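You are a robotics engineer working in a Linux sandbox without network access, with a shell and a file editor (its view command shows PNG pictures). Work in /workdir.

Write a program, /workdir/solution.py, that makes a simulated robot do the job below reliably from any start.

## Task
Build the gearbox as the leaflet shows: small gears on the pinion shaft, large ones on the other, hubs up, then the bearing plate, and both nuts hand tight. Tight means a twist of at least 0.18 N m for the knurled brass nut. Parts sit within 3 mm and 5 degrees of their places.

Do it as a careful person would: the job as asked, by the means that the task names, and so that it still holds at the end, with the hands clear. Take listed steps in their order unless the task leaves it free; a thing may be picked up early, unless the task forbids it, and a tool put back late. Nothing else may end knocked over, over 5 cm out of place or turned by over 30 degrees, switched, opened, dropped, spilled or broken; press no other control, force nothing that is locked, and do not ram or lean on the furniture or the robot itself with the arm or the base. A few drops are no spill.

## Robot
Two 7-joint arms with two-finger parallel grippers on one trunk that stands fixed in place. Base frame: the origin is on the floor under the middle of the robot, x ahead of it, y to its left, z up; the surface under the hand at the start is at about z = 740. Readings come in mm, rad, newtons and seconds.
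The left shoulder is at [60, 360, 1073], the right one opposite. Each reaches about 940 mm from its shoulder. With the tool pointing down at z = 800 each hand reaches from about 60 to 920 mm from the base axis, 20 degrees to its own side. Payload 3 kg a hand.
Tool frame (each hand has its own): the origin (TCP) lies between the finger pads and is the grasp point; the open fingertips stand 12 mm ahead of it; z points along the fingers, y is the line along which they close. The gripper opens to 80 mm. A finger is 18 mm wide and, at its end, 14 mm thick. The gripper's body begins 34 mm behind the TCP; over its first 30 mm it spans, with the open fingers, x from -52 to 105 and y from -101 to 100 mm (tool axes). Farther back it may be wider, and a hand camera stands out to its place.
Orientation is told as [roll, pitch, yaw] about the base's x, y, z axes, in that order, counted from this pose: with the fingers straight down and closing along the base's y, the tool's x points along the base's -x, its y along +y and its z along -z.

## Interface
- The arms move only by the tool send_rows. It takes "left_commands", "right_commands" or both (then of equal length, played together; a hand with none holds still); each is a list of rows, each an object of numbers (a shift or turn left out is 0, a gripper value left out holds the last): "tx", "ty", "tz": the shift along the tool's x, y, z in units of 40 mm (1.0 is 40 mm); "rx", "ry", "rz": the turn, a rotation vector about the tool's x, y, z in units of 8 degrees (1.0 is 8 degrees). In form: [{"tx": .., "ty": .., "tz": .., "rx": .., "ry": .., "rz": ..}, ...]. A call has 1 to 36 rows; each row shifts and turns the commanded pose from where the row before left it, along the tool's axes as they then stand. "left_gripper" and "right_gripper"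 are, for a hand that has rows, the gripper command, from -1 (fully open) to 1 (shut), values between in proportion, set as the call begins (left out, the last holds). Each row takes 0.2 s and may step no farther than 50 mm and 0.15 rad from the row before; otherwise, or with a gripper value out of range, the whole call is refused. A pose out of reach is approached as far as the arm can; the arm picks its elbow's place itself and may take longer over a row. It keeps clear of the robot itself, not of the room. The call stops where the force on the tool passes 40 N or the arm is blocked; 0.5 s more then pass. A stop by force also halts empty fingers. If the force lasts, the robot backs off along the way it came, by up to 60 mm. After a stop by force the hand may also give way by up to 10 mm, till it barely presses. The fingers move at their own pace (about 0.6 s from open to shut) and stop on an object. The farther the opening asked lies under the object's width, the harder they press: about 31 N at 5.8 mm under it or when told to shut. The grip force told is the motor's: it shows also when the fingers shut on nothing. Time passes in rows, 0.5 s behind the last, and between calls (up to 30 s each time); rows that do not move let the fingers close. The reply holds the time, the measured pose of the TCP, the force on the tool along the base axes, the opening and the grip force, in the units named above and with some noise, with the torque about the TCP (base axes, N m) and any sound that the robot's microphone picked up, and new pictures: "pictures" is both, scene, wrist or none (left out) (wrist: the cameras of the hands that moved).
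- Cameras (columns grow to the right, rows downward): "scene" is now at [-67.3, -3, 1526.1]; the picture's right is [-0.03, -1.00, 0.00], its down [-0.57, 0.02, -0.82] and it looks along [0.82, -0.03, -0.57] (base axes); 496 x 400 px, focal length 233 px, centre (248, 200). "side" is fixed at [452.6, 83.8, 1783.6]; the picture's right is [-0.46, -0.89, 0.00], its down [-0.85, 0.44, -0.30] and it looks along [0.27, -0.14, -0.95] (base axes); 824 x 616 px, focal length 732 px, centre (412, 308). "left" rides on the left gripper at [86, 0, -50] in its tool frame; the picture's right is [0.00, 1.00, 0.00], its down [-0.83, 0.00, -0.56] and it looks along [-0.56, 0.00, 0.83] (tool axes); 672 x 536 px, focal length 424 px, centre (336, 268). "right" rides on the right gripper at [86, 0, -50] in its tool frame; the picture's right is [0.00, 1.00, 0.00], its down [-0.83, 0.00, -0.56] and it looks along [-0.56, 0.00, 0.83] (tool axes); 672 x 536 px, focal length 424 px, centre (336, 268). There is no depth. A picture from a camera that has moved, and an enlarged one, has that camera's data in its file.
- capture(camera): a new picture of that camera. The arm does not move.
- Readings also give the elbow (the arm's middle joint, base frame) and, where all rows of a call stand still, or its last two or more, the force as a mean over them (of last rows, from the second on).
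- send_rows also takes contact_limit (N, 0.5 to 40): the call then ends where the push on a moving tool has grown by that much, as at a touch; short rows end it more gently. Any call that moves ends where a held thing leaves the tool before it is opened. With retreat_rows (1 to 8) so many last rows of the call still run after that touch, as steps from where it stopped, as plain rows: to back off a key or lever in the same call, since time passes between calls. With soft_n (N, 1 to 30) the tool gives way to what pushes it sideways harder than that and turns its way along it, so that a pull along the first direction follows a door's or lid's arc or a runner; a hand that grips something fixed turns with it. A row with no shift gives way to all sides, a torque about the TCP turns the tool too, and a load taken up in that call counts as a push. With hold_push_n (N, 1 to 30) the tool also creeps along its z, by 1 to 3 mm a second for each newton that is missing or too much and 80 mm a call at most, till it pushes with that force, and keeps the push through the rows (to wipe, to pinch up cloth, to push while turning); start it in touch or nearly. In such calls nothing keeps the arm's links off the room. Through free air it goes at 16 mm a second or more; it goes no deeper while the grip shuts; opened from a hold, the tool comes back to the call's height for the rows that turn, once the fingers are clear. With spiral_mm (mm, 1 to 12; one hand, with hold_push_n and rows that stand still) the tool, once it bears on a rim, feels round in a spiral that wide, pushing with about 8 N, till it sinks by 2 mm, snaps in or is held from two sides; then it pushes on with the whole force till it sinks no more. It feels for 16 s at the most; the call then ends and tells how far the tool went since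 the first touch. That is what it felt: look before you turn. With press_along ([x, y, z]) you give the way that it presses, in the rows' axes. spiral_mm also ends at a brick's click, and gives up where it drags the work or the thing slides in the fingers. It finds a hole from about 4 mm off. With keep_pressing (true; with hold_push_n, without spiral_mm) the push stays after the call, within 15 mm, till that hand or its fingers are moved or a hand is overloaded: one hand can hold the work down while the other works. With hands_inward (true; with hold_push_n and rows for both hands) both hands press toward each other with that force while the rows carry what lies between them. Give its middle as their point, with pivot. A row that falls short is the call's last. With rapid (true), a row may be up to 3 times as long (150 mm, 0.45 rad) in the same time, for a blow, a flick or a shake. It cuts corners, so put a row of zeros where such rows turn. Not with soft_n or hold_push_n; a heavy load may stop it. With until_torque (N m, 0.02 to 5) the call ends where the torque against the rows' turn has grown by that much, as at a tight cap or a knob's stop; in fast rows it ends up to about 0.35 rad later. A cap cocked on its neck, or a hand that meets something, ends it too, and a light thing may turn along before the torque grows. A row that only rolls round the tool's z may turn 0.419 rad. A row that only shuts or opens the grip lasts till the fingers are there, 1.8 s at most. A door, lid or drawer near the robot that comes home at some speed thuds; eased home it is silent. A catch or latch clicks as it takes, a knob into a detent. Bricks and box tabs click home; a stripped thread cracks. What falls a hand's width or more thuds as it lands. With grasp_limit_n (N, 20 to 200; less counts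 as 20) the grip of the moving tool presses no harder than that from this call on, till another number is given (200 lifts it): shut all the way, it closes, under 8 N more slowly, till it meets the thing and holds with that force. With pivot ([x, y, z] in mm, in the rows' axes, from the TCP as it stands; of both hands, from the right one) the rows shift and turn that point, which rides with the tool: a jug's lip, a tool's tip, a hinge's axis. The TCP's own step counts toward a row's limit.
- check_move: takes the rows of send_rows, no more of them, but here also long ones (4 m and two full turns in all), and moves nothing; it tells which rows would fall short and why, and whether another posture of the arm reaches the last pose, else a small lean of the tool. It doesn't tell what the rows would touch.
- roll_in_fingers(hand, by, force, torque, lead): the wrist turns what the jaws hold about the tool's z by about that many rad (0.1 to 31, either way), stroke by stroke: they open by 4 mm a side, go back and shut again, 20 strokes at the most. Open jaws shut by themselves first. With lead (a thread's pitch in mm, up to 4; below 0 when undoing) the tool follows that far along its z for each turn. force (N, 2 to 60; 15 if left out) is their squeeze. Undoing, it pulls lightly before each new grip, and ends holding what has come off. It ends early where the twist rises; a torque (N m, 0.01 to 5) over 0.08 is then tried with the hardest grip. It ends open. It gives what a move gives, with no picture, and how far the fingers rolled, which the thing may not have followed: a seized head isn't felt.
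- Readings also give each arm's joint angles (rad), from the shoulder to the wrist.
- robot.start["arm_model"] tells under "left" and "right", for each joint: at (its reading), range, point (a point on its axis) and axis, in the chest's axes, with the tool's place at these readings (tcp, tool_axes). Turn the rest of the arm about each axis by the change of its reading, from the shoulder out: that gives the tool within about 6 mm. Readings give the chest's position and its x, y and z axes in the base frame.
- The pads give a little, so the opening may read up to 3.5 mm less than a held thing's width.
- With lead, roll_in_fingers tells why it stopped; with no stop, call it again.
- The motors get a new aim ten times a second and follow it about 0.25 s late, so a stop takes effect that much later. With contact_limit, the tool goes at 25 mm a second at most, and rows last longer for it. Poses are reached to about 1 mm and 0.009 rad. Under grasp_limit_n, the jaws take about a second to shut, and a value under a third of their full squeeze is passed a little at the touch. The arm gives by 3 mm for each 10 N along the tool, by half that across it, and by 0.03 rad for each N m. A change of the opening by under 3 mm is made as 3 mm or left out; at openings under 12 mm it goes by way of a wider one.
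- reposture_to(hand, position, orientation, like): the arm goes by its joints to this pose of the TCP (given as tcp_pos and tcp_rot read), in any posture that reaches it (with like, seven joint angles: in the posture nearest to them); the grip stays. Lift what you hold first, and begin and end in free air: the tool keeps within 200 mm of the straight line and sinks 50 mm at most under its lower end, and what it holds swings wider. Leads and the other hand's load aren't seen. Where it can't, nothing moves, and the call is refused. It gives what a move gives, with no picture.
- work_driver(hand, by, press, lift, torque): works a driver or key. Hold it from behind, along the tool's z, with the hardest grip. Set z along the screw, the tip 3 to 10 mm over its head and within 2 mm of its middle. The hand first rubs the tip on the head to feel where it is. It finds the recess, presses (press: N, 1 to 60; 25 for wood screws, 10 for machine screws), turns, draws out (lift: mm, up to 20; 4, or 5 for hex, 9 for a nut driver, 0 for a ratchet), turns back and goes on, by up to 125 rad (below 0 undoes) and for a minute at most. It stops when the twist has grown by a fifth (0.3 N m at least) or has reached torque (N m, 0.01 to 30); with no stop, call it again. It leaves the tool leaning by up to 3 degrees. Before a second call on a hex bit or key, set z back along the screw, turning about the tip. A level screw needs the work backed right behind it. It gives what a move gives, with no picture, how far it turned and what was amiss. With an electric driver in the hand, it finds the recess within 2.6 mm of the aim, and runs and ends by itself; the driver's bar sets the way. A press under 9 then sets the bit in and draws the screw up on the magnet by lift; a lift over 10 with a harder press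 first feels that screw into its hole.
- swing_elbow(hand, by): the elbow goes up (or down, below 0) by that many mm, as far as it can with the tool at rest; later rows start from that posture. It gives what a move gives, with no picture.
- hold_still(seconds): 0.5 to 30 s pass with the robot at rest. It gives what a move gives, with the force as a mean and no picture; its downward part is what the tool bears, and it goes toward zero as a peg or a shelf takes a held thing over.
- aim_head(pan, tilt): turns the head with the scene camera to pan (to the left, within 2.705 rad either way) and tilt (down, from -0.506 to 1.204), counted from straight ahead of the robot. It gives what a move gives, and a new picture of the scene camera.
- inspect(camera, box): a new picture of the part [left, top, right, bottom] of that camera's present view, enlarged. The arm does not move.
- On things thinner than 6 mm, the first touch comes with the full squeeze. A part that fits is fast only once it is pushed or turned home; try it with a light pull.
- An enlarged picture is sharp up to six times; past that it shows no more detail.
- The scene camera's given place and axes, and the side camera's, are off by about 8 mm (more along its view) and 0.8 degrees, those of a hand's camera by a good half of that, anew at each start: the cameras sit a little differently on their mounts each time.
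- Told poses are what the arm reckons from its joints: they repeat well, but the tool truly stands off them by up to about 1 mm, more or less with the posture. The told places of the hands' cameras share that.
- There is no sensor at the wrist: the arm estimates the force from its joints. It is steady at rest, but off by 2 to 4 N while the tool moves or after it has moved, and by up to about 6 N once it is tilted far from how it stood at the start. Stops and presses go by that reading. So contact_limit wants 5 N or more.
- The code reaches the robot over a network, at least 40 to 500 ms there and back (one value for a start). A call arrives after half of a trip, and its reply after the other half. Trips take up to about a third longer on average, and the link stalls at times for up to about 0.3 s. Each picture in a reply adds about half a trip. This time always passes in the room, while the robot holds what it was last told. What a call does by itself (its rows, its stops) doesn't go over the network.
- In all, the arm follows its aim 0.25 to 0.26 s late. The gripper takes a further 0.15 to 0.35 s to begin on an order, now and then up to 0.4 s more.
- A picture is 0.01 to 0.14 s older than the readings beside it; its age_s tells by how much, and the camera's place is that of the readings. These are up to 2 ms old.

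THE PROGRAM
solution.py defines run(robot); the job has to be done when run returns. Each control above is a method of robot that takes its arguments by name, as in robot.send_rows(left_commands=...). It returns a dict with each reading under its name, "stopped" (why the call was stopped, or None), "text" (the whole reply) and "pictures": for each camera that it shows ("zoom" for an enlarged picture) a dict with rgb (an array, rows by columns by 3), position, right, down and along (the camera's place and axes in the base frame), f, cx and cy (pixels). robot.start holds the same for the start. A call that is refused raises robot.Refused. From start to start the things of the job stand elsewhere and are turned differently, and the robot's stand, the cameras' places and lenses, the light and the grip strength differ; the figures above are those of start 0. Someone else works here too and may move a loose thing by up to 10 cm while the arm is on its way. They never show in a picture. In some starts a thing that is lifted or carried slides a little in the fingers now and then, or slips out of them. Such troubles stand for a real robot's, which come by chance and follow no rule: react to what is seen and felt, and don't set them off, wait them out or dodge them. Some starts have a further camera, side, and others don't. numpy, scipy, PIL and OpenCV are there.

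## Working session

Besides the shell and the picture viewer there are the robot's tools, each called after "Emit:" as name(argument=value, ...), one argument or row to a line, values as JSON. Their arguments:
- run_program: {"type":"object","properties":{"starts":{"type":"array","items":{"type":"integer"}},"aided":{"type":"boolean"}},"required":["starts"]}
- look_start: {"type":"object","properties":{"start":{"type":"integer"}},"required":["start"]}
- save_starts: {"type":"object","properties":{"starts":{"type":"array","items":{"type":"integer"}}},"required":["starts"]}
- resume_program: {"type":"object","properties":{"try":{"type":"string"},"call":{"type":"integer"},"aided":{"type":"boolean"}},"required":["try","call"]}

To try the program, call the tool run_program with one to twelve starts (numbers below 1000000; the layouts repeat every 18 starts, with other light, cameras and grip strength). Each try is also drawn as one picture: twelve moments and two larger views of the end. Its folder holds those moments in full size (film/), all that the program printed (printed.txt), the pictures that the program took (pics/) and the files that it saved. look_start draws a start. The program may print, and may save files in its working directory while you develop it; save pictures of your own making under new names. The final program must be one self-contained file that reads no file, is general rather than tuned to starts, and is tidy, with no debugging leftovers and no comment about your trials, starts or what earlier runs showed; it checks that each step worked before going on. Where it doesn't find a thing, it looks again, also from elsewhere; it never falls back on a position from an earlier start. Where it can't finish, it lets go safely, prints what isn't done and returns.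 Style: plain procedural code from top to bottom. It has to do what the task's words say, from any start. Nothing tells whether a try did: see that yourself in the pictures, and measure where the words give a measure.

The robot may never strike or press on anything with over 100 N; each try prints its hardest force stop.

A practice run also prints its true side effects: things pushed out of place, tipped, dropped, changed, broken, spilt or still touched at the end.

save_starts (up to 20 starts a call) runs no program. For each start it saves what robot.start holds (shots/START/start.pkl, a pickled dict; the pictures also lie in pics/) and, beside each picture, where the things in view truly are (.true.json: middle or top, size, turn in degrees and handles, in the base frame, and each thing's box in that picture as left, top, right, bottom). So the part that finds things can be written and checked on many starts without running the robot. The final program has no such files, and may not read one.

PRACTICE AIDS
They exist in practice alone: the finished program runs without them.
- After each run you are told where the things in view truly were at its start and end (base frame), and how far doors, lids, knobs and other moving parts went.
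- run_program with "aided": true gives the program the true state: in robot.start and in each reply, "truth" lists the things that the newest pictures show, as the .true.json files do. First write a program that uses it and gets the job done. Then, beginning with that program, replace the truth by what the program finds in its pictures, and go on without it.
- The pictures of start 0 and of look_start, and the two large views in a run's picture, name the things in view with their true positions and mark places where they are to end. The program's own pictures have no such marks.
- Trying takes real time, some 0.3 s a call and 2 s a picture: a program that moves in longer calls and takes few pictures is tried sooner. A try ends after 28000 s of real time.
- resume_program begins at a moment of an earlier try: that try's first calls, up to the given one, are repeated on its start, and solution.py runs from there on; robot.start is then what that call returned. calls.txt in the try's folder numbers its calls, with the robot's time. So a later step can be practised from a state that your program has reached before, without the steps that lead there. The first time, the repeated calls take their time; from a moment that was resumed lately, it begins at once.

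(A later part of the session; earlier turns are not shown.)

```bash
cd /workdir && cat src/e_survey.py src/f_hold.py
```

```text
# ---------------------------------------------------------------- getting to know the bench

def find_housing():
    for x, y, pitch in ((640, -30, 0.0), (590, -30, -0.1), (680, -150, 0.0), (660, 90, 0.0), (720, -50, 0.0)):
        view = look_from('right', (x, y, 1040), pitch=pitch)
        pose = spot_housing(view)
        if pose is not None:
            state['housing'] = pose
            return
    raise RuntimeError('the housing is not to be found')


def adjust_mount(views):
    """Fits the camera's mount and the housing's place to the bearings' seal rings in all views."""
    hand, drift = views[0]['hand'], np.zeros(9)
    freedom = 4, 4, 9, 0.008, 0.008, 0.008, *((10, 10, 0.1) if hand == 'right' else (1, 1, 0.005))
    housing = state['housing']
    for span in (None, None, 1.5, 1.0):
        slopes, misses = [], []
        for view in views:
            camera = camera_of(view)
            guess = housing
            if span is None:
                box = housing[0][0] - 90, housing[0][0] + 90, housing[0][1] - 90, housing[0][1] + 90
                poses = [flat_pose(x, y, TABLE, yaw) for x, y, yaw in seal_pairs(view, box, TABLE + BEARING_TOP)]
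                guess = min(poses, key=lambda pose: gap(pose[0], housing[0]), default=housing)
            points, planes, miss = seen_edges(view, HOUSING, guess, span or 2.0)
            moved = placed(housing, placed(inverted(guess), points))
            misses.append(miss + ((moved - points) * planes).sum(axis=1))
            slopes.append(np.hstack([-planes @ camera[1], -np.cross(moved - camera[0], planes) @ camera[1],
                                     planes[:, :2], np.cross(moved - housing[0], planes)[:, 2:]]))
        slopes, misses = np.vstack(slopes), np.concatenate(misses)
        change = robust_step(slopes, misses, freedom, drift, (span or 8.0) / 4)
        drift += change
        state['mount'][hand] = drift[:6].copy()
        housing = housing[0] + (change[6], change[7], 0), turned(UP * change[8]) @ housing[1]
    return housing, (abs(np.nan_to_num(misses + slopes @ change, nan=9.0)) < 0.4).mean()


def calibrate(hand):
    """Looks at the bearings from several sides to learn how the hand's camera sits and what it takes for grey."""
    seats = placed(state['housing'], (PINION / 2, 0, 0))
    inward = unit((shoulder(hand) - seats) * (1, 1, 0))
    middle = seats + (0 if hand == 'right' else 55) * inward
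    views = [look_from(hand, middle + offset, yaw) for offset, yaw in (
        ((-60, 40, 290), 0.0), ((-60, -50 if hand == 'right' else 0, 290), 0.0), ((-10, 0, 190), 0.9 * SIDE[hand]),
        ((-10, 0, 190), -0.3 * SIDE[hand]), ((-10, 0, 190), -1.3 * SIDE[hand]))]
    housing, agree = adjust_mount(views)
    log('calibrate', hand, state['mount'][hand], housing[0], agree)
    if agree < 0.6:
        raise RuntimeError(f'the {hand} camera does not show the bearings plainly')
    if hand == 'right':
        state['housing'] = housing
    steel = placed(housing, np.vstack([circle(40) * 17 + (x, 0, BEARING_TOP) for x in (SPLINED, PINION)]))
    pixels = [project(view, steel).round().astype(int).clip(0, np.array(view['rgb'].shape[1::-1]) - 1) for view in views]
    grey = np.median(np.vstack([view['rgb'][p[:, 1], p[:, 0]] for view, p in zip(views, pixels)]), axis=0)
    state['gains'][hand] = grey.mean() / grey
    for view in views[:2]:
        develop(view)
    return views[:2]


def note_parts(view):
    """Brings the places of the loose parts that a view shows up to date."""
    poses = state['poses']
    free = [name for name in PARTS if name not in state['fitted'] and all(name != n for n, _ in state['held'].values())]
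    for name, pose, _ in sorted(spot_loose_parts(view), key=lambda found: -found[2]):
        if name == 'nut':
            nuts = [nut for nut in free if PARTS[nut]['kind'] == 'nut']
            name = min(nuts, key=lambda nut: gap(poses[nut][0], pose[0]) if nut in poses else 15, default=None)
        if name in free:
            poses[name] = pose
            free.remove(name)


# Stances (position, yaw, pitch) from which the bench is looked over.
SURVEY = {
    'right': [((600, -290, 1040), 0.0, -0.1), ((560, -60, 1000), 0.0, -0.1)],
    'left': [((590, 290, 1040), 0.0, -0.1), ((790, 210, 1000), -1.2, 0.0), ((770, 250, 1000), 0.0, 0.0)],
}
WIDER_SURVEY = {
    'right': [((620, -420, 980), 0.0, -0.3), ((780, -400, 980), 0.0, -0.1), ((780, -290, 980), 1.2, -0.1),
              ((560, -200, 960), 0.0, -0.3), ((640, -150, 980), 1.2, -0.1), ((760, -100, 1000), 0.0, -0.1)],
    'left': [((580, 100, 960), 0.0, -0.3), ((640, 400, 980), 0.0, -0.3), ((780, 380, 980), 0.0, -0.1),
             ((660, 120, 980), -1.2, -0.1), ((780, 120, 980), 0.0, 0.0)],
}


def find_shafts(views):
    """Finds the shafts in their block, from two near views of each patch of red that may be the pinion's band."""
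    red_gear = state['poses'].get('large red gear')
    for band in [band for view in views if view['hand'] == 'right' for band in spot_red_bands(view)]:
        if red_gear is not None and gap(band, red_gear[0]) < 55:
            continue
        sides = [look_from('right', band + (-70, y, 200), yaw, 0.1) for y, yaw in ((-130, 0.55), (20, -0.35))]
        pinion = standing_shaft(sides, PARTS['pinion shaft'], spots_around(band, 0, 14))
        if pinion is None:
            continue
        found = {'pinion shaft': pinion}
        if 'splined shaft' not in state['fitted']:
            splined = standing_shaft(sides, PARTS['splined shaft'], spots_around(pinion[0], BLOCK_PITCH - 3, BLOCK_PITCH + 3))
            if splined is None:
                continue
            found['splined shaft'] = splined
            middle, along = (pinion[0] + splined[0]) / 2, pinion[0] - splined[0]
            state['block'] = flat_pose(middle[0], middle[1], TABLE, np.arctan2(along[1], along[0]))
        state['poses'].update(found)
        state['sockets'].update({name: pose[0] for name, pose in found.items()})
        state['block views'] = sides
        return


def learn_bench():
    find_housing()
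    views = []
    for hand in ('right', 'left'):
        views += calibrate(hand)
        for stance in SURVEY[hand]:
            views.append(look_from(hand, *stance))
            note_parts(views[-1])
    state['leaflet'] = spot_leaflet(views)
    find_shafts(views)


# ---------------------------------------------------------------- picking up and putting down

GRIP_WIDTH = dict(shaft=15.0, gear=24.5, plate=21.5, nut=25.0)
TIP_HEIGHT = dict(gear=11.0, plate=3.5, nut=3.0)  # of the fingertips over the underside of a part that they hold
PLAY = dict(gear=(0.4, 0.4, 1.5, 0.01, 0.01, 1e-5), nut=(0.15, 0.15, 1.5, 0.005, 0.005, 1e-5),
            plate=(1.0, 1.0, 2.0, 0.05, 0.05, 0.03))  # likely shifts and turns of a part in the fingers


def grip_point(part, height=0.0):
    return np.array([PINION / 2 if part['kind'] == 'plate' else 0.0, 0.0, height])


def grasp_pose(part, pose, axes, opening):
    """The tool's pose that puts the fingertips on both sides of the part or, if they are shut, on its top."""
    if part['kind'] == 'shaft':
        return placed(pose, grip_point(part, part['height'] - 17)), axes
    slope = axes[2, 0]
    tip = axes @ (-np.clip(10 * slope, -5, 5), 0, 12)
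    lowest = 12 * axes[2, 2] - 9.5 * abs(slope) - 12 * abs(axes[2, 1])
    middle = placed(pose, grip_point(part, TIP_HEIGHT[part['kind']] if opening else part['height']))
    return middle - (tip[0], tip[1], lowest), axes


def in_sight(part, pose, tool, solids):
    """Tells whether none of the solids hides the middle of the part's top from the tool's camera."""
    tops = placed(pose, circle(4) * 6 + grip_point(part, part['height']))
    return clearance(np.linspace(tops, placed(tool, [CAMERA] * 4), 25), solids) > 0


def plan_grasp(hand, name, pose, way):
    """The best grasp of a part at the pose, or None. way: 'fitting', 'any' or, with shut fingers, 'on top'."""
    part, solids = PARTS[name], obstacles(but=name)
    width = GRIP_WIDTH[part['kind']]
    yaws = middle_yaw(hand, pose[0]) + np.arange(-2.6, 2.61, 0.1)
    if part['kind'] == 'plate' and way != 'on top':
        yaws = np.arctan2(pose[1][1, 0], pose[1][0, 0]) + np.array([0, np.pi])
    pitches = (0.0, 0.15, -0.15, 0.3, -0.3, 0.45, -0.45, 0.6, -0.6) if way != 'fitting' or part['kind'] == 'shaft' else (0.0,)
    rolls = (0.0, 0.06, -0.06, 0.12, -0.12) if way == 'any' else (0.0,)
    liked = -SIDE[hand] * 0.8 if way == 'fitting' and part['kind'] != 'shaft' else 0.0
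    least, best = 1.5 if way == 'on top' else 4.0, None
    for opening, narrow in ((0.0, 0),) if way == 'on top' else ((width + 18, 0), (width + 10, 2)):
        body = hand_points((opening, min(width, opening)))
        for pitch, roll, yaw in itertools.product(pitches, rolls, yaws):
            ideal = 10 - narrow - 16 * abs(pitch) - 40 * abs(roll) - 0.7 * abs(yaw - liked)
            if best is not None and ideal <= best['merit']:
                continue
            tool = grasp_pose(part, pose, tool_axes(yaw, pitch, roll), opening)
            if in_reach(hand, tool):
                room = clearance(placed(tool, body), solids)
                blind = room > least and not in_sight(part, pose, raised(tool, 70), solids)
                merit = ideal - max(10 - room, 0) - 2 * max(6 - room, 0) - 8 * blind
                if room > least and not (blind and way == 'fitting') and (best is None or merit > best['merit']):
                    best = dict(hand=hand, merit=merit, room=room, axes=tool[1], opening=opening)
    return best


def either_hand(name, pose, way):
    plans = [plan_grasp(hand, name, pose, way) for hand in SIDE]
    return max(filter(None, plans), key=lambda plan: plan['merit'], default=None)


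def sight(hand, name):
    """Looks at a part from where the hand is and brings its pose up to date, or forgets it if it does not show."""
    part, view, pose = PARTS[name], look(hand), state['poses'].pop(name)
    if part['kind'] == 'shaft':
        pose = standing_shaft([view] + state['block views'], part, spots_around(pose[0], 0, 3))
        if pose is not None and fit([view], part, pose, [1e-3] * 6, spans=(1.0,))[1] > 0.3:
            state['poses'][name] = pose
        return
    pose, agree = fit([view], part, pose, on_level(part))
    log('  sight', name, pose[0], agree)
    if agree > 0.55:
        state['poses'][name] = pose
    else:
        keep(view, 'unseen')
        note_parts(view)


def come_down_to(name, plan):
    """Lowers the fingers to a part, with two looks on the way. Tells whether they are there."""
    part, hand = PARTS[name], plan['hand']

    def over(height):
        return raised(grasp_pose(part, state['poses'][name], plan['axes'], plan['opening']), height)

    use(hand)
    log('come down', hand, name, over(0)[0], yaw_and_lean(hand, over(0)), 'room', plan['room'], plan['opening'])
    planned = state['poses'][name]
    for height in (70, 40 if part['kind'] == 'shaft' else 22):
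        stopped = travel(hand, over(height), opening=plan['opening']) if height == 70 else feel_down(hand, over(height))
        if in_sight(part, planned, tool_pose(hand), obstacles(but=name)):
            sight(hand, name)
        if stopped or name not in state['poses'] or gap(state['poses'][name][0], planned[0]) > 3:
            log('  again', height, stopped)
            return False
    touched = feel_down(hand, over(0 if plan['opening'] else 2))
    return not touched or tool_pose(hand)[0][2] < over(3)[0][2]


def lift_clear(hand):
    move(hand, raised(tool_pose(hand), 60))


def check_hold(hand):
    """Looks how the part sits in the fingers. Gives how far it has slid down, or None if it has left them."""
    name, hold = state['held'][hand]
    part, view = PARTS[name], look(hand)
    if opening_of(hand) < GRIP_WIDTH[part['kind']] - 4:
        del state['held'][hand]
        log('LOST', name, tool_pose(hand)[0], [t for t in truth_all() or [] if name.split()[1] in t[0] or 'nut' in name and 'brass' in t[0]])
        return None
    if part['kind'] == 'shaft':
        log('  hold', name, hold[0], truth_hold(hand, name))
        return 0.0
    expected = combined(view['tool'], hold)
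    pose, agree = max((fit([view], part, raised(expected, -slide), PLAY[part['kind']], (view['tool'][0], np.eye(3)),
                           (2.0, 1.2, 1.0)) for slide in (0.0, 2.5, 5.0, 7.5)), key=lambda found: found[1])
    new = combined(inverted(view['tool']), pose)
    log('  hold', name, new[0], new[1][:, 2], 'was', hold[0], hold[1][:, 2], agree, opening_of(hand), truth_hold(hand, name))
    if agree < 0.6 or abs(expected[0][2] - pose[0][2]) > 2: keep(view, 'hold')
    if agree < 0.45:
        return np.inf
    state['held'][hand] = name, combined(inverted(view['tool']), pose)
    return expected[0][2] - pose[0][2]


def pick(name, plan):
    """Tries to take a part from where it was last seen. Tells whether the hand now holds it well."""
    part, hand = PARTS[name], plan['hand']
    there = come_down_to(name, plan)
    if there and abs(set_opening(hand, 0) - GRIP_WIDTH[part['kind']]) < 2.5:
        hold = combined(inverted(tool_pose(hand)), state['poses'].pop(name))
        hold[0][1] -= placed(hold, grip_point(part, part['height'] - 5))[1]
        state['held'][hand] = name, hold
        move(hand, raised(aim_of(hand), 35 if part['kind'] == 'shaft' else 25), step=10.0)
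        slid = check_hold(hand)
        if slid is not None and slid > 2.5:
            put_down(hand)
        return hand in state['held']
    if there:
        log('  width', opening_of(hand))
        set_opening(hand, plan['opening'])
        del state['poses'][name]
    lift_clear(hand)
    return False


def drag_clear(name):
    """Draws a part that no hand can take to a freer place, with shut fingers pressed on its top."""
    part, pose, solids = PARTS[name], state['poses'][name], obstacles(but=name)
    plan = either_hand(name, pose, 'on top')
    if plan is None:
        raise RuntimeError(f'no hand reaches the {name}')
    hand, tool = plan['hand'], grasp_pose(part, pose, plan['axes'], 0)
    bodies = placed(tool, hand_points(0)), placed(pose, footprint(part))
    least = [min(clearance(body, solids) - 0.5, 3) for body in bodies]
    for shift in np.vstack([circle(16) * distance for distance in (30, 50, 70, 90)]):
        goal = pose[0] + shift, pose[1]
        if goal[0][0] < BENCH[0] + 35 or not in_reach(hand, (tool[0] + shift, tool[1])):
            continue
        if all(clearance(body + t * shift, solids) > room for body, room in zip(bodies, least) for t in np.linspace(0, 1, 10)):
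            grasp = either_hand(name, goal, 'any')
            if grasp is not None and grasp['room'] > 6:
                break
    else:
        raise RuntimeError(f'the {name} is hemmed in')
    log('drag', name, shift)
    if come_down_to(name, plan):
        start = aim_of(hand)
        rows = rows_along([start] + poses_between(hand, start, (start[0] + shift, start[1]), 4.0))
        press(hand, [{}] * 6 + rows, 8.0)
        state['poses'][name] = goal
    lift_clear(hand)


def tool_for(hand, position, yaw):
    """The tool's pose that stands the held part upright at the position, with the tool at about this yaw."""
    hold = state['held'][hand][1]
    axes = tool_axes(yaw)
    axes = turned(turn_onto(axes @ hold[1][:, 2], UP)) @ axes
    return position - axes @ hold[0], axes


def underside(hand):
    return combined(tool_pose(hand), state['held'][hand][1])[0][2]


def let_go(hand, spare):
    name, hold = state['held'].pop(hand)
    state['poses'][name] = combined(tool_pose(hand), hold)
    set_opening(hand, GRIP_WIDTH[PARTS[name]['kind']] + spare)


def free_spot(hand, shunned):
    """A place and yaw on the bench where the held part has room, within the right hand's upright reach."""
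    name, hold = state['held'][hand]
    part, solids, here = PARTS[name], obstacles(), tool_pose(hand)
    yaws = yaw_and_lean(hand, here)[0] + np.array([0, 0.5, -0.5, 1.0, -1.0, 1.57, -1.57])
    places = []
    for spot in level_grid(TABLE, (BENCH[0] + 40, 720, -400, 240), 10.0).reshape(-1, 3):
        if gap(spot, shoulder('right')) < 760 and all(gap(spot, other) > 60 for other in shunned):
            room = clearance(spot + circle(16) * part['radius'], solids)
            places += [(room - 0.02 * gap(spot, here[0]) - 3 * abs(yaw - yaws[0]), spot, yaw) for yaw in yaws if room > 8]
    for _, spot, yaw in sorted(places, key=lambda place: -place[0]):
        tool = tool_for(hand, spot, yaw)
        body = np.vstack([hand_points(45), load_points(hand)])
        if in_reach(hand, tool) and clearance(placed(tool, body), solids) > 8:
            if plan_grasp('right', name, combined(tool, hold), 'fitting') is not None:
                return spot, yaw
    raise RuntimeError(f'there is no room on the bench for the {name}')


def carry(hand, goal):
    """Takes the held part to the goal. Gives what check_hold gives there."""
    stopped = travel(hand, goal)
    slid = check_hold(hand)
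    if stopped and slid is not None:
        raise RuntimeError(f'the {state["held"][hand][0]} met something on its way')
    return slid


def put_down(hand):
    """Sets the held part down on a free spot of the bench, or a shaft back into its block."""
    name, shunned = state['held'][hand][0], []
    shaft = PARTS[name]['kind'] == 'shaft'
    for _ in range(4):
        spot, yaw = (state['sockets'][name], 0.0) if shaft else free_spot(hand, shunned)
        log('put down', name, spot, yaw)
        if carry(hand, tool_for(hand, spot + (35 if shaft else 26) * UP, yaw)) is None:
            return
        feel_down(hand, tool_for(hand, spot - 2 * UP, yaw), 6.0)
        if hand in state['held'] and underside(hand) < spot[2] + 8:
            let_go(hand, 16.0)
            axis = state['poses'][name][1][:, 0]
            state['poses'][name] = flat_pose(*spot, np.arctan2(axis[1], axis[0]))
            lift_clear(hand)
            return
        shunned.append(spot)
        move(hand, raised(tool_pose(hand), 30))
    raise RuntimeError(f'the {name} cannot be set down')


def search(name):
    """Looks for a part: round the hand that was after it, then over the whole bench."""
    hand = state['working']
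    (x, y, _), yaw = tool_pose(hand)[0], yaw_and_lean(hand, tool_pose(hand))[0]
    stances = [(hand, ((x, y, 950), turn, -0.3)) for turn in (yaw, -0.8 * SIDE[hand])]
    stances += [(side, stance) for side in sorted(SIDE, key=lambda side: side != hand)
                for stance in SURVEY[side] + WIDER_SURVEY[side]]
    for side, stance in stances:
        view = look_from(side, *stance)
        note_parts(view)
        if PARTS[name]['kind'] == 'shaft' and side == 'right':
            find_shafts([view])
        log('search', name, side, stance, name in state['poses'])
        if name in state['poses']:
            return
        keep(view, 'search')
    raise RuntimeError(f'the {name} is not to be found')


def fetch(name):
    """Gets a part into the right hand, in a grasp that suits its fitting; if need be it is first moved for that."""
    for _ in range(12):
        if name not in state['poses']:
            search(name)
        pose = state['poses'][name]
        plan = plan_grasp('right', name, pose, 'fitting')
        if plan is not None:
            if pick(name, plan):
                return
        elif PARTS[name]['kind'] == 'shaft':
            raise RuntimeError(f'the right hand cannot get at the {name}')
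        else:
            plan = either_hand(name, pose, 'any')
            if plan is None:
                drag_clear(name)
            elif pick(name, plan):
                put_down(plan['hand'])
    raise RuntimeError(f'the {name} could not be taken')
```

```bash
cd /workdir && cat src/g_fit.py src/z_debug.py; cat off.py x0.py
```

```text
# ---------------------------------------------------------------- fitting

def seat_of(name):
    x, height = PARTS[name]['seat']
    return combined(state['housing'], flat_pose(x, 0, height))


def housing_yaw():
    return np.arctan2(state['housing'][1][1, 0], state['housing'][1][0, 0])


def shaft_top(x):
    return max(TABLE + part['seat'][1] + part['height'] for part in PARTS.values()
               if part['kind'] == 'shaft' and part['seat'][0] == x)


def entry_height(part):
    """The height of the part's underside where it first meets what it goes onto or into."""
    if part['kind'] == 'shaft':
        return TABLE + BEARING_TOP
    return TABLE + STUD_TOP if part['kind'] == 'nut' else shaft_top(part['seat'][0])


def thread_on(name):
    """Lowers the held part onto its shaft or stud, or into its bearing. Tells whether it went."""
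    part, seat, entry = PARTS[name], seat_of(name), entry_height(PARTS[name])
    yaw = housing_yaw() - (np.pi / 2 if part['kind'] == 'shaft' else 0)

    def at(z):
        position = np.array([seat[0][0], seat[0][1], z])
        if part['kind'] == 'plate':
            return combined((position, seat[1]), inverted(state['held']['right'][1]))
        return tool_for('right', position, yaw)

    if carry('right', at(entry + 15)) in (None, np.inf):
        return False
    move('right', at(entry + 6), step=10.0)
    lowest = seat[0][2] - 3
    if part['kind'] != 'shaft':
        lowest = max(lowest, shaft_top(SPLINED) - 31 - at(0)[0][2])  # the palm stays over the shafts' tops
    enough = entry - dict(shaft=7, gear=20, plate=22, nut=5)[part['kind']]
    goal = at(lowest)
    for width in (0, 3, 5):
        if width:
            reply = press('right', [{}] * 3, 8.0, spiral_mm=width)
            log('  spiral', underside('right'), tool_pose('right')[0], reply['stopped'], reply['text'][-300:])
            goal = raised(tool_pose('right'), lowest - underside('right'))
        touched = feel_down('right', goal, 6.0 if part['kind'] == 'nut' else 8.0)
        log('inserted', name, touched, underside('right'), 'seat', seat[0][2], 'entry', entry, state['reply']['right_ft_force'], truth_hold('right', name))
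        if opening_of('right') < GRIP_WIDTH[part['kind']] - 4 or underside('right') < enough:
            return True
    move('right', raised(tool_pose('right'), entry + 15 - underside('right')), step=10.0)
    return False


def tighten(name, over):
    """Runs down a nut that stands this far over its seat. Tells whether it came tight."""
    tool = seat_of(name)[0] + (over + 19.5) * UP, tool_axes(housing_yaw())  # the fingertips pass over the plate's bosses
    if gap(tool[0], tool_pose('right')[0]) > 6:
        travel('right', raised(tool, 25), opening=40)
    feel_down('right', tool)
    state['aim']['right'] = None
    for _ in range(6):
        reply = command('roll_in_fingers', hand='right', by=31, force=15, torque=0.22, lead=THREAD_PITCH)
        log('  roll', reply['stopped'], reply.get('fingers rolled'), tool_pose('right')[0], reply['stopped'] and truth_now('brass'))
        if reply['stopped']:
            break
    tight = 'torque asked for' in (reply['stopped'] or '')
    if tight:
        reply = command('roll_in_fingers', hand='right', by=0.6, force=15, torque=0.28, lead=THREAD_PITCH)
        log('  last', reply['stopped'], reply.get('fingers rolled'), tool_pose('right')[0], truth_now('brass'))
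    return tight


def touch_top(point):
    """Feels down onto a point with shut fingers. Gives how much higher the touch came."""
    tool = point + 12 * UP, tool_axes(0.0)
    travel('right', raised(tool, 25), opening=0)
    feel_down('right', raised(tool, -8), 10.0)
    over = tool_pose('right')[0][2] - tool[0][2]
    move('right', raised(tool, 30))
    return over


def height_over_seat(name):
    """How far over its seat the part is, or None if it is not on that place."""
    part, seat = PARTS[name], seat_of(name)
    if part['kind'] == 'shaft':
        over = touch_top(placed(seat, (0, 0, part['height'])))
        log('  top', over)
        return over if over > -4 else None
    fits = []
    for offset, yaw in (((-45, 0, 205), 0.0), ((-40, -35, 225), 0.6), ((-40, 35, 225), -0.6)):
        view = look_from('right', seat[0] * (1, 1, 0) + TABLE * UP + offset, yaw, 0.1)
        for height in np.arange(0, entry_height(part) - seat[0][2] + 2, 3.0):
            pose, agree = fit([view], part, raised(seat, height), (0.5, 0.5, 2, 0.02, 0.02, 1e-5), spans=(1.5, 1.0))
            fits.append((agree, pose[0][2] - seat[0][2]))
        agree, over = max(fits)
        log('  seated', name, agree, over, truth_of(name))
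        if agree > 0.45 and abs(over) < 2.5:
            break
        keep(view, 'seated')
    return over if agree > 0.45 else None


def rock_shaft(x):
    """Turns a shaft to and fro by its top, so that the gears on it find their way down."""
    top = placed(state['housing'], (x, 0, shaft_top(x) - TABLE + 4))
    travel('right', (top + 30 * UP, tool_axes(housing_yaw())), opening=40)
    feel_down('right', (top, tool_axes(housing_yaw())))
    set_opening('right', 0)
    for turn in (-0.5, 0.4, 0.0):
        move('right', (top, tool_axes(housing_yaw() + turn)), until_torque=0.3)
    set_opening('right', 40)


def fit_part(name):
    """Tries to bring a part to its seat. Tells whether it sits there."""
    part, seat = PARTS[name], seat_of(name)
    fetch(name)
    if not thread_on(name):
        if 'right' in state['held']:
            put_down('right')
        return False
    over = min(underside('right') - seat[0][2], 10)
    let_go('right', 12.0)
    state['poses'][name] = seat
    for _ in range(4):
        tight = part['kind'] != 'nut' or tighten(name, over)
        lift_clear('right')
        over = height_over_seat(name)
        if over is None:
            del state['poses'][name]
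            return False
        if tight and abs(over) < 2.5:
            return True
        if part['kind'] == 'gear':
            rock_shaft(part['seat'][0])
        elif part['kind'] == 'plate':
            touch_top(placed(seat, grip_point(part, part['height'] + over)))
    raise RuntimeError(f'the {name} does not go home')


def hands_clear():
    for hand in list(state['held']):
        put_down(hand)
    for hand in SIDE:
        park(hand)


def run(robot):
    state.update(robot=robot, reply=robot.start, aim={}, held={}, poses={}, fitted=[], leaflet=[], sockets={},
                 mount={hand: np.zeros(6) for hand in SIDE}, gains={hand: np.ones(3) for hand in SIDE})
    try:
        learn_bench()
        log('poses', {name: pose[0] for name, pose in state['poses'].items()})
        for name in PARTS:
            if not any(fit_part(name) for _ in range(6)):
                raise RuntimeError(f'the {name} could not be fitted')
            state['fitted'].append(name)
    except (RuntimeError, robot.Refused) as why:
        log('FAILED', why, truth_all())
        print(f'Stopped, as {why}. Not fitted:', ', '.join(name for name in PARTS if name not in state['fitted']))
    try:
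        hands_clear()
    except (RuntimeError, robot.Refused) as why:
        print(f'The hands are not clear, as {why}.')


# ---- debugging aids (development only)
import pickle as _pk
_f = open('log.txt', 'w')
_n = [0]
def _fmt(a):
    if isinstance(a, np.ndarray): return '[' + ' '.join(_fmt(v) for v in a) + ']'
    if isinstance(a, (float, np.floating)): return f'{a:.1f}' if abs(a) > 20 else f'{a:.2f}' if abs(a) > 1 else f'{a:.3f}'
    if isinstance(a, (tuple, list)): return '(' + ' '.join(_fmt(v) for v in a) + ')'
    if isinstance(a, dict): return '{' + ', '.join(f'{k}: {_fmt(v)}' for k, v in a.items()) + '}'
    return str(a)
def log(*a):
    print(f"{state['reply'].get('time_s', 0):.0f} #{_n[0]}", *map(_fmt, a), file=_f, flush=True)
_command = command
def command(control, **arguments):
    _n[0] += 1
    reply = _command(control, **arguments)
    if reply.get('stopped') and 'contact_limit' not in arguments: log('   STOP', control, reply['stopped'][:150], [reply[h + '_tcp_pos'] for h in SIDE])
    for l in reply['text'].split('\n'):
        if 'sound' in l.lower() or 'heard' in l.lower(): log('   SOUND', l[:150])
    return reply
def truth_of(name):
    key = name.replace(' gear', '').replace('first ', '').replace('second ', '')
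    return [(t['centre'], t['yaw'], t['tilt']) for t in state['reply'].get('truth') or [] if key in t['name']]
def truth_all():
    try:
        _n[0] += 1
        r = state['robot'].capture(camera='scene')
    except Exception: return None
    return [(t['name'][:14], t['centre'], t['tilt']) for t in r.get('truth') or []]
def truth_hold(hand, name):
    T = [(placed(inverted(tool_pose(hand)), c), t) for c, y, t in truth_of(name)]
    return ('TRUE', [(c, t) for c, t in T if np.linalg.norm(c) < 90])
def keep(view, tag):
    d = {k: v for k, v in view.items() if k != 'maps'}
    d['rgb'] = cv2.imencode('.png', view['rgb'])[1]
    d.update(mount=dict(state['mount']), gains=dict(state['gains']), housing=state.get('housing'), held=dict(state['held']), poses=dict(state['poses']), truth=state['reply'].get('truth'), fitted=list(state['fitted']))
    _pk.dump(d, open(f'v{_n[0]:04d}_{tag}.pkl', 'wb'))
def truth_now(key):
    try:
        _n[0] += 1
        r = state['robot'].capture(camera='right')
    except Exception: return None
    return [(t['centre'], t['yaw']) for t in r.get('truth') or [] if key in t['name'] and t['centre'][2] > 800]
import pickle,glob,numpy as np,time
for f in ('a_head','b_see'): exec(open(f'/workdir/src/{f}.py').read())
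import os
if os.path.exists('/workdir/src/c_find.py'): exec(open('/workdir/src/c_find.py').read())
from PIL import Image
def load(f): return pickle.load(open(f,'rb'))
cal=load('/workdir/cal.pkl')
STARTS=(1,2,3,4,5,6,7,13)
def use(s):
    state['mount']={h:cal[s,h][0] for h in SIDE};state['gains']={h:(cal[s,h][3].mean()/cal[s,h][3]).astype(np.float32) for h in SIDE}
    state['housing']=flat_pose(760,-94.2,740,np.pi/2)
def vw(f):
    p=load(f);v=make_view(p,p['hand'],p['tcp'],p['w']);v['truth']={t['name'].replace(' marked',''):t for t in p['truth']};return v
def kv(f):
    d=load(f);state.update(mount=d['mount'],gains=d['gains'],housing=d['housing']);d['rgb']=cv2.imdecode(d['rgb'],1);develop(d);return d
def overlay(v,part,pose,half=110,sc=2,span=1.5,centre=None):
    c=project(v,placed(pose,[0,0,part.get('height',0)/2]) if centre is None else centre)
    M=np.array([[-sc,0,sc*(half+c[0])],[0,-sc,sc*(half+c[1])]],float)
    im=cv2.warpAffine(v['rgb'],M,(2*half*sc,2*half*sc),flags=cv2.INTER_CUBIC)
    P,N,m=seen_edges(v,part,pose,span)
    for p,n,e in zip(P,N,m):
        a=M@np.r_[project(v,p),1];cv2.circle(im,tuple(a.round().astype(int)),1,(0,255,255),-1)
        if np.isfinite(e): b=M@np.r_[project(v,p-n*e),1];cv2.circle(im,tuple(b.round().astype(int)),1,(255,0,255),-1)
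    return im
def sheet(ims,cols):
    ims=ims+[ims[0]*0]*(-len(ims)%cols)
    Image.fromarray(np.vstack([np.hstack(ims[i:i+cols]) for i in range(0,len(ims),cols)])).save('/workdir/pics/a.png')

def begin(robot, pk=None):
    state.update(robot=robot, reply=robot.start, aim={}, held={}, poses={}, fitted=[], leaflet=[], sockets={},
                 mount={hand: np.zeros(6) for hand in SIDE}, gains={hand: np.ones(3) for hand in SIDE}, housing=flat_pose(760,-94,740,np.pi/2), working='right')
```

```bash
cd /workdir && ls runs | tail -20 && grep -E "roll|last|inserted (first|second)|seated (first|second)" runs/017_start13/log.txt runs/017_start14/log.txt runs/017_start9/log.txt | cut -c1-330; ls runs/017_start13 | head -30; cat x1.py
```

```text
014_start6
014_start7
014_start8
015_start1
015_start11
015_start6
015_start8
016_start8
017_start10
017_start12
017_start13
017_start14
017_start15
017_start16
017_start17
017_start19
017_start24
017_start9
018_start13
019_start13
runs/017_start13/log.txt:502 #256 inserted first nut True 882.2 seat 874.0 entry 890.0 (-1.000 -1.30 -2.50) (TRUE (([-1.33 0.170 8.21] 0)))
runs/017_start13/log.txt:567 #259   roll None 18.85 [760.2 -148.0 898.2] None
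runs/017_start13/log.txt:626 #260   roll None 15.71 [760.1 -149.6 895.2] None
runs/017_start13/log.txt:702 #261   roll None 7.49 [760.0 -148.8 894.9] None
runs/017_start13/log.txt:779 #262   roll None 10.84 [759.7 -148.4 894.6] None
runs/017_start13/log.txt:790 #263    STOP roll_in_fingers the twist at the wrist rose to the torque asked for ((480.2 398.9 1000.2) (759.6 -148.2 894.7))
runs/017_start13/log.txt:790 #264   roll the twist at the wrist rose to the torque asked for 0.035 [759.6 -148.2 894.7] (((760.0 -148.0 881.0) 54.0))
runs/017_start13/log.txt:798 #266   last None 0.593 [759.0 -147.8 894.7] (((760.0 -148.0 881.0) 54.0))
runs/017_start13/log.txt:804 #269   seated first nut 0.673 -0.489 (((760.0 -148.0 881.0) 54.0 0) ((829.0 134.0 747.0) 15.00 0))
runs/017_start13/log.txt:876 #301 inserted second nut True 882.3 seat 874.0 entry 890.0 (0.200 -1.10 -1.30) (TRUE (([-0.093 0.315 7.70] 0)))
runs/017_start13/log.txt:940 #304   roll None 18.68 [760.4 -3.10 898.9] None
runs/017_start13/log.txt:1000 #305   roll None 15.71 [759.6 -3.10 896.8] None
runs/017_start13/log.txt:1067 #306   roll None 15.71 [760.3 -2.30 894.9] None
runs/017_start13/log.txt:1131 #307   roll None 12.22 [760.4 -2.80 894.4] None
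runs/017_start13/log.txt:1193 #308   roll None 9.27 [760.6 -2.80 894.5] None
runs/017_start13/log.txt:1253 #309   roll None 6.81 [760.2 -2.60 894.4] None
runs/017_start13/log.txt:1261 #312   seated second nut 0.654 -0.323 (((760.0 -148.0 881.0) 54.0 0) ((760.0 -2.00 881.0) 65.0 0))
runs/017_start13/log.txt:1326 #315    STOP roll_in_fingers the twist at the wrist rose to the torque asked for ((480.8 398.1 1000.7) (760.5 -2.60 892.2))
runs/017_start13/log.txt:1326 #316   roll the twist at the wrist rose to the torque asked for 5.86 [760.5 -2.60 892.2] (((760.0 -148.0 881.0) 54.0) ((760.0 -2.00 881.0) 64.0))
runs/017_start13/log.txt:1332 #318   last None 0.593 [760.5 -2.70 892.2] (((760.0 -148.0 881.0) 54.0) ((760.0 -2.00 881.0) 64.0))
runs/017_start13/log.txt:1339 #321   seated second nut 0.692 -0.313 (((760.0 -148.0 881.0) 54.0 0) ((760.0 -2.00 881.0) 64.0 0))
runs/017_start14/log.txt:548 #274 inserted first nut True 882.3 seat 874.0 entry 890.0 (5.10 2.00 -0.800) (TRUE (([-0.883 0.038 8.30] 0)))
runs/017_start14/log.txt:616 #277   roll None 19.02 [760.0 -148.5 898.9] None
runs/017_start14/log.txt:680 #278   roll None 15.71 [760.3 -148.3 896.9] None
runs/017_start14/log.txt:731 #279    STOP roll_in_fingers the twist at the wrist rose to the torque asked for ((480.2 399.5 999.8) (759.8 -147.8 896.4))
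runs/017_start14/log.txt:731 #280   roll the twist at the wrist rose to the torque asked for 5.86 [759.8 -147.8 896.4] (((760.0 -148.0 881.0) 16.00))
runs/017_start14/log.txt:746 #282   last None 0.593 [760.2 -148.4 896.6] (((760.0 -148.0 881.0) 16.00))
runs/017_start14/log.txt:751 #285   seated first nut 0.654 0.045 (((631.0 78.0 747.0) 25.0 0) ((760.0 -148.0 881.0) 16.00 0))
runs/017_start14/log.txt:773 #297 inserted second nut True 882.4 seat 874.0 entry 890.0 (1.80 1.80 -0.100) (TRUE (([0.260 -0.186 7.80] 0)))
runs/017_start14/log.txt:842 #300   roll None 18.68 [759.9 -2.10 898.3] None
runs/017_start14/log.txt:905 #301   roll None 15.71 [760.2 -2.70 895.9] None
runs/017_start14/log.txt:955 #302    STOP roll_in_fingers the twist at the wrist rose to the torque asked for ((480.2 399.5 999.8) (759.8 -2.10 895.5))
runs/017_start14/log.txt:955 #303   roll the twist at the wrist rose to the torque asked for 6.14 [759.8 -2.10 895.5] (((760.0 -2.00 881.0) 92.0) ((760.0 -148.0 881.0) 16.00))
runs/017_start14/log.txt:970 #305   last None 0.593 [759.7 -2.20 895.3] (((760.0 -2.00 881.0) 91.0) ((760.0 -148.0 881.0) 16.00))
runs/017_start14/log.txt:975 #308   seated second nut 0.654 -0.176 (((760.0 -2.00 881.0) 91.0 0) ((760.0 -148.0 881.0) 16.00 0))
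runs/017_start9/log.txt:438 #243 inserted first nut True 881.6 seat 874.0 entry 890.0 (0.200 -0.400 1.90) (TRUE (([-0.184 -0.085 7.90] 0)))
runs/017_start9/log.txt:504 #246   roll None 19.02 [760.0 -147.7 897.3] None
runs/017_start9/log.txt:566 #247   roll None 15.53 [760.0 -148.0 892.6] None
runs/017_start9/log.txt:599 #248    STOP roll_in_fingers the twist at the wrist rose to the torque asked for ((479.8 399.1 999.6) (760.0 -148.2 892.7))
runs/017_start9/log.txt:599 #249   roll the twist at the wrist rose to the torque asked for 3.21 [760.0 -148.2 892.7] (((760.0 -148.0 881.0) -1.000))
runs/017_start9/log.txt:606 #251   last None 0.593 [759.8 -148.4 892.6] (((760.0 -148.0 881.0) -2.00))
runs/017_start9/log.txt:610 #254   seated first nut 0.731 -0.153 (((760.0 -148.0 881.0) -2.00 0) ((831.0 201.0 747.0) -6.00 0))
runs/017_start9/log.txt:661 #281 inserted second nut True 882.3 seat 874.0 entry 890.0 (1.10 0.600 2.00) (TRUE (([0.124 0.055 7.90] 0)))
runs/017_start9/log.txt:728 #284   roll None 18.68 [760.0 -1.90 896.8] None
runs/017_start9/log.txt:789 #285   roll None 15.71 [760.2 -2.50 892.9] None
runs/017_start9/log.txt:823 #286    STOP roll_in_fingers the twist at the wrist rose to the torque asked for ((481.1 400.3 999.7) (760.0 -1.90 891.8))
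runs/017_start9/log.txt:823 #287   roll the twist at the wrist rose to the torque asked for 3.63 [760.0 -1.90 891.8] (((760.0 -148.0 881.0) -2.00) ((760.0 -2.00 881.0) 50.0))
runs/017_start9/log.txt:830 #289   last None 0.593 [760.2 -1.70 891.8] (((760.0 -148.0 881.0) -2.00) ((760.0 -2.00 881.0) 50.0))
runs/017_start9/log.txt:835 #292   seated second nut 0.692 0.020 (((760.0 -148.0 881.0) -2.00 0) ((760.0 -2.00 881.0) 50.0 0))
calls.txt
film
film.png
log.txt
pics
printed.txt
solution.py

def begin(robot, pk=None):
    state.update(robot=robot, reply=robot.start, aim={}, held={}, poses={}, fitted=[], leaflet=[], sockets={},
                 mount={hand: np.zeros(6) for hand in SIDE}, gains={hand: np.ones(3) for hand in SIDE}, housing=flat_pose(760,-94,740,np.pi/2), working='right')
def run(robot):
    begin(robot)
    h='right'
    def show(t): r=state['reply'];print(t,r['right_tcp_pos'],r['right_tcp_rot'],r['right_ft_force'],r['right_gripper_width'],r['right_joint angles'][-1])
    for z in (895,893,893,893):
        move(h,(np.array([760,-148,z]),tool_axes(-0.5)));show('at')
        set_opening(h,0); show('shut')
        for k in range(3):
            r=send(h,[{'rz':0.6}]*3)
        show('turned')
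        state['aim'][h]=None
        set_opening(h,38);show('open')
```

```bash
cd /workdir && grep -n "roll" runs/017_start13/calls.txt | cut -c1-260; cat runs/018_start13/printed.txt | cut -c1-400 | head -60
```

```text
259:259 566.8 s roll_in_fingers
260:260 626.5 s roll_in_fingers
261:261 702.0 s roll_in_fingers
262:262 778.9 s roll_in_fingers
263:263 790.5 s roll_in_fingers
265:265 797.8 s roll_in_fingers
304:304 940.5 s roll_in_fingers
305:305 999.9 s roll_in_fingers
306:306 1066.8 s roll_in_fingers
307:307 1131.2 s roll_in_fingers
308:308 1193.0 s roll_in_fingers
309:309 1253.1 s roll_in_fingers
315:315 1325.5 s roll_in_fingers
317:317 1332.0 s roll_in_fingers
897 0 24.8 20.3 [ 0.    0.12 -0.16] [1.2, -2.0, -1.9]
897 1.5 24.8 19.8 [-0.14  0.13 -0.03] [-5.8, -3.1, -2.0]
895 0 24.8 20.0 [0.08 0.13 0.27] [-5.1, -4.5, -4.1]
895 1.5 24.8 20.1 [-0.13  0.25 -0.17] [-10.0, -5.8, 0.2]
893 0 25.2 19.8 [ 0.15  0.25 -0.17] [-7.4, -7.3, -1.2]
893 1.5 25.2 19.8 [ 0.02  0.03 -0.06] [-11.6, -10.2, -0.7]
891 0 25.2 19.9 [ 0.11 -0.01 -0.25] [-13.2, -9.7, 0.2]
891 1.5 25.2 21.0 [-0.05  0.22  0.02] [-18.9, -17.2, -0.1]
889.5 0 25.2 19.9 [ 0.22  0.15 -0.26] [-15.7, -15.6, -2.4]
889.5 1.5 25.2 19.9 [ 0.26  0.18 -0.07] [-20.0, -18.0, -0.9]
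```

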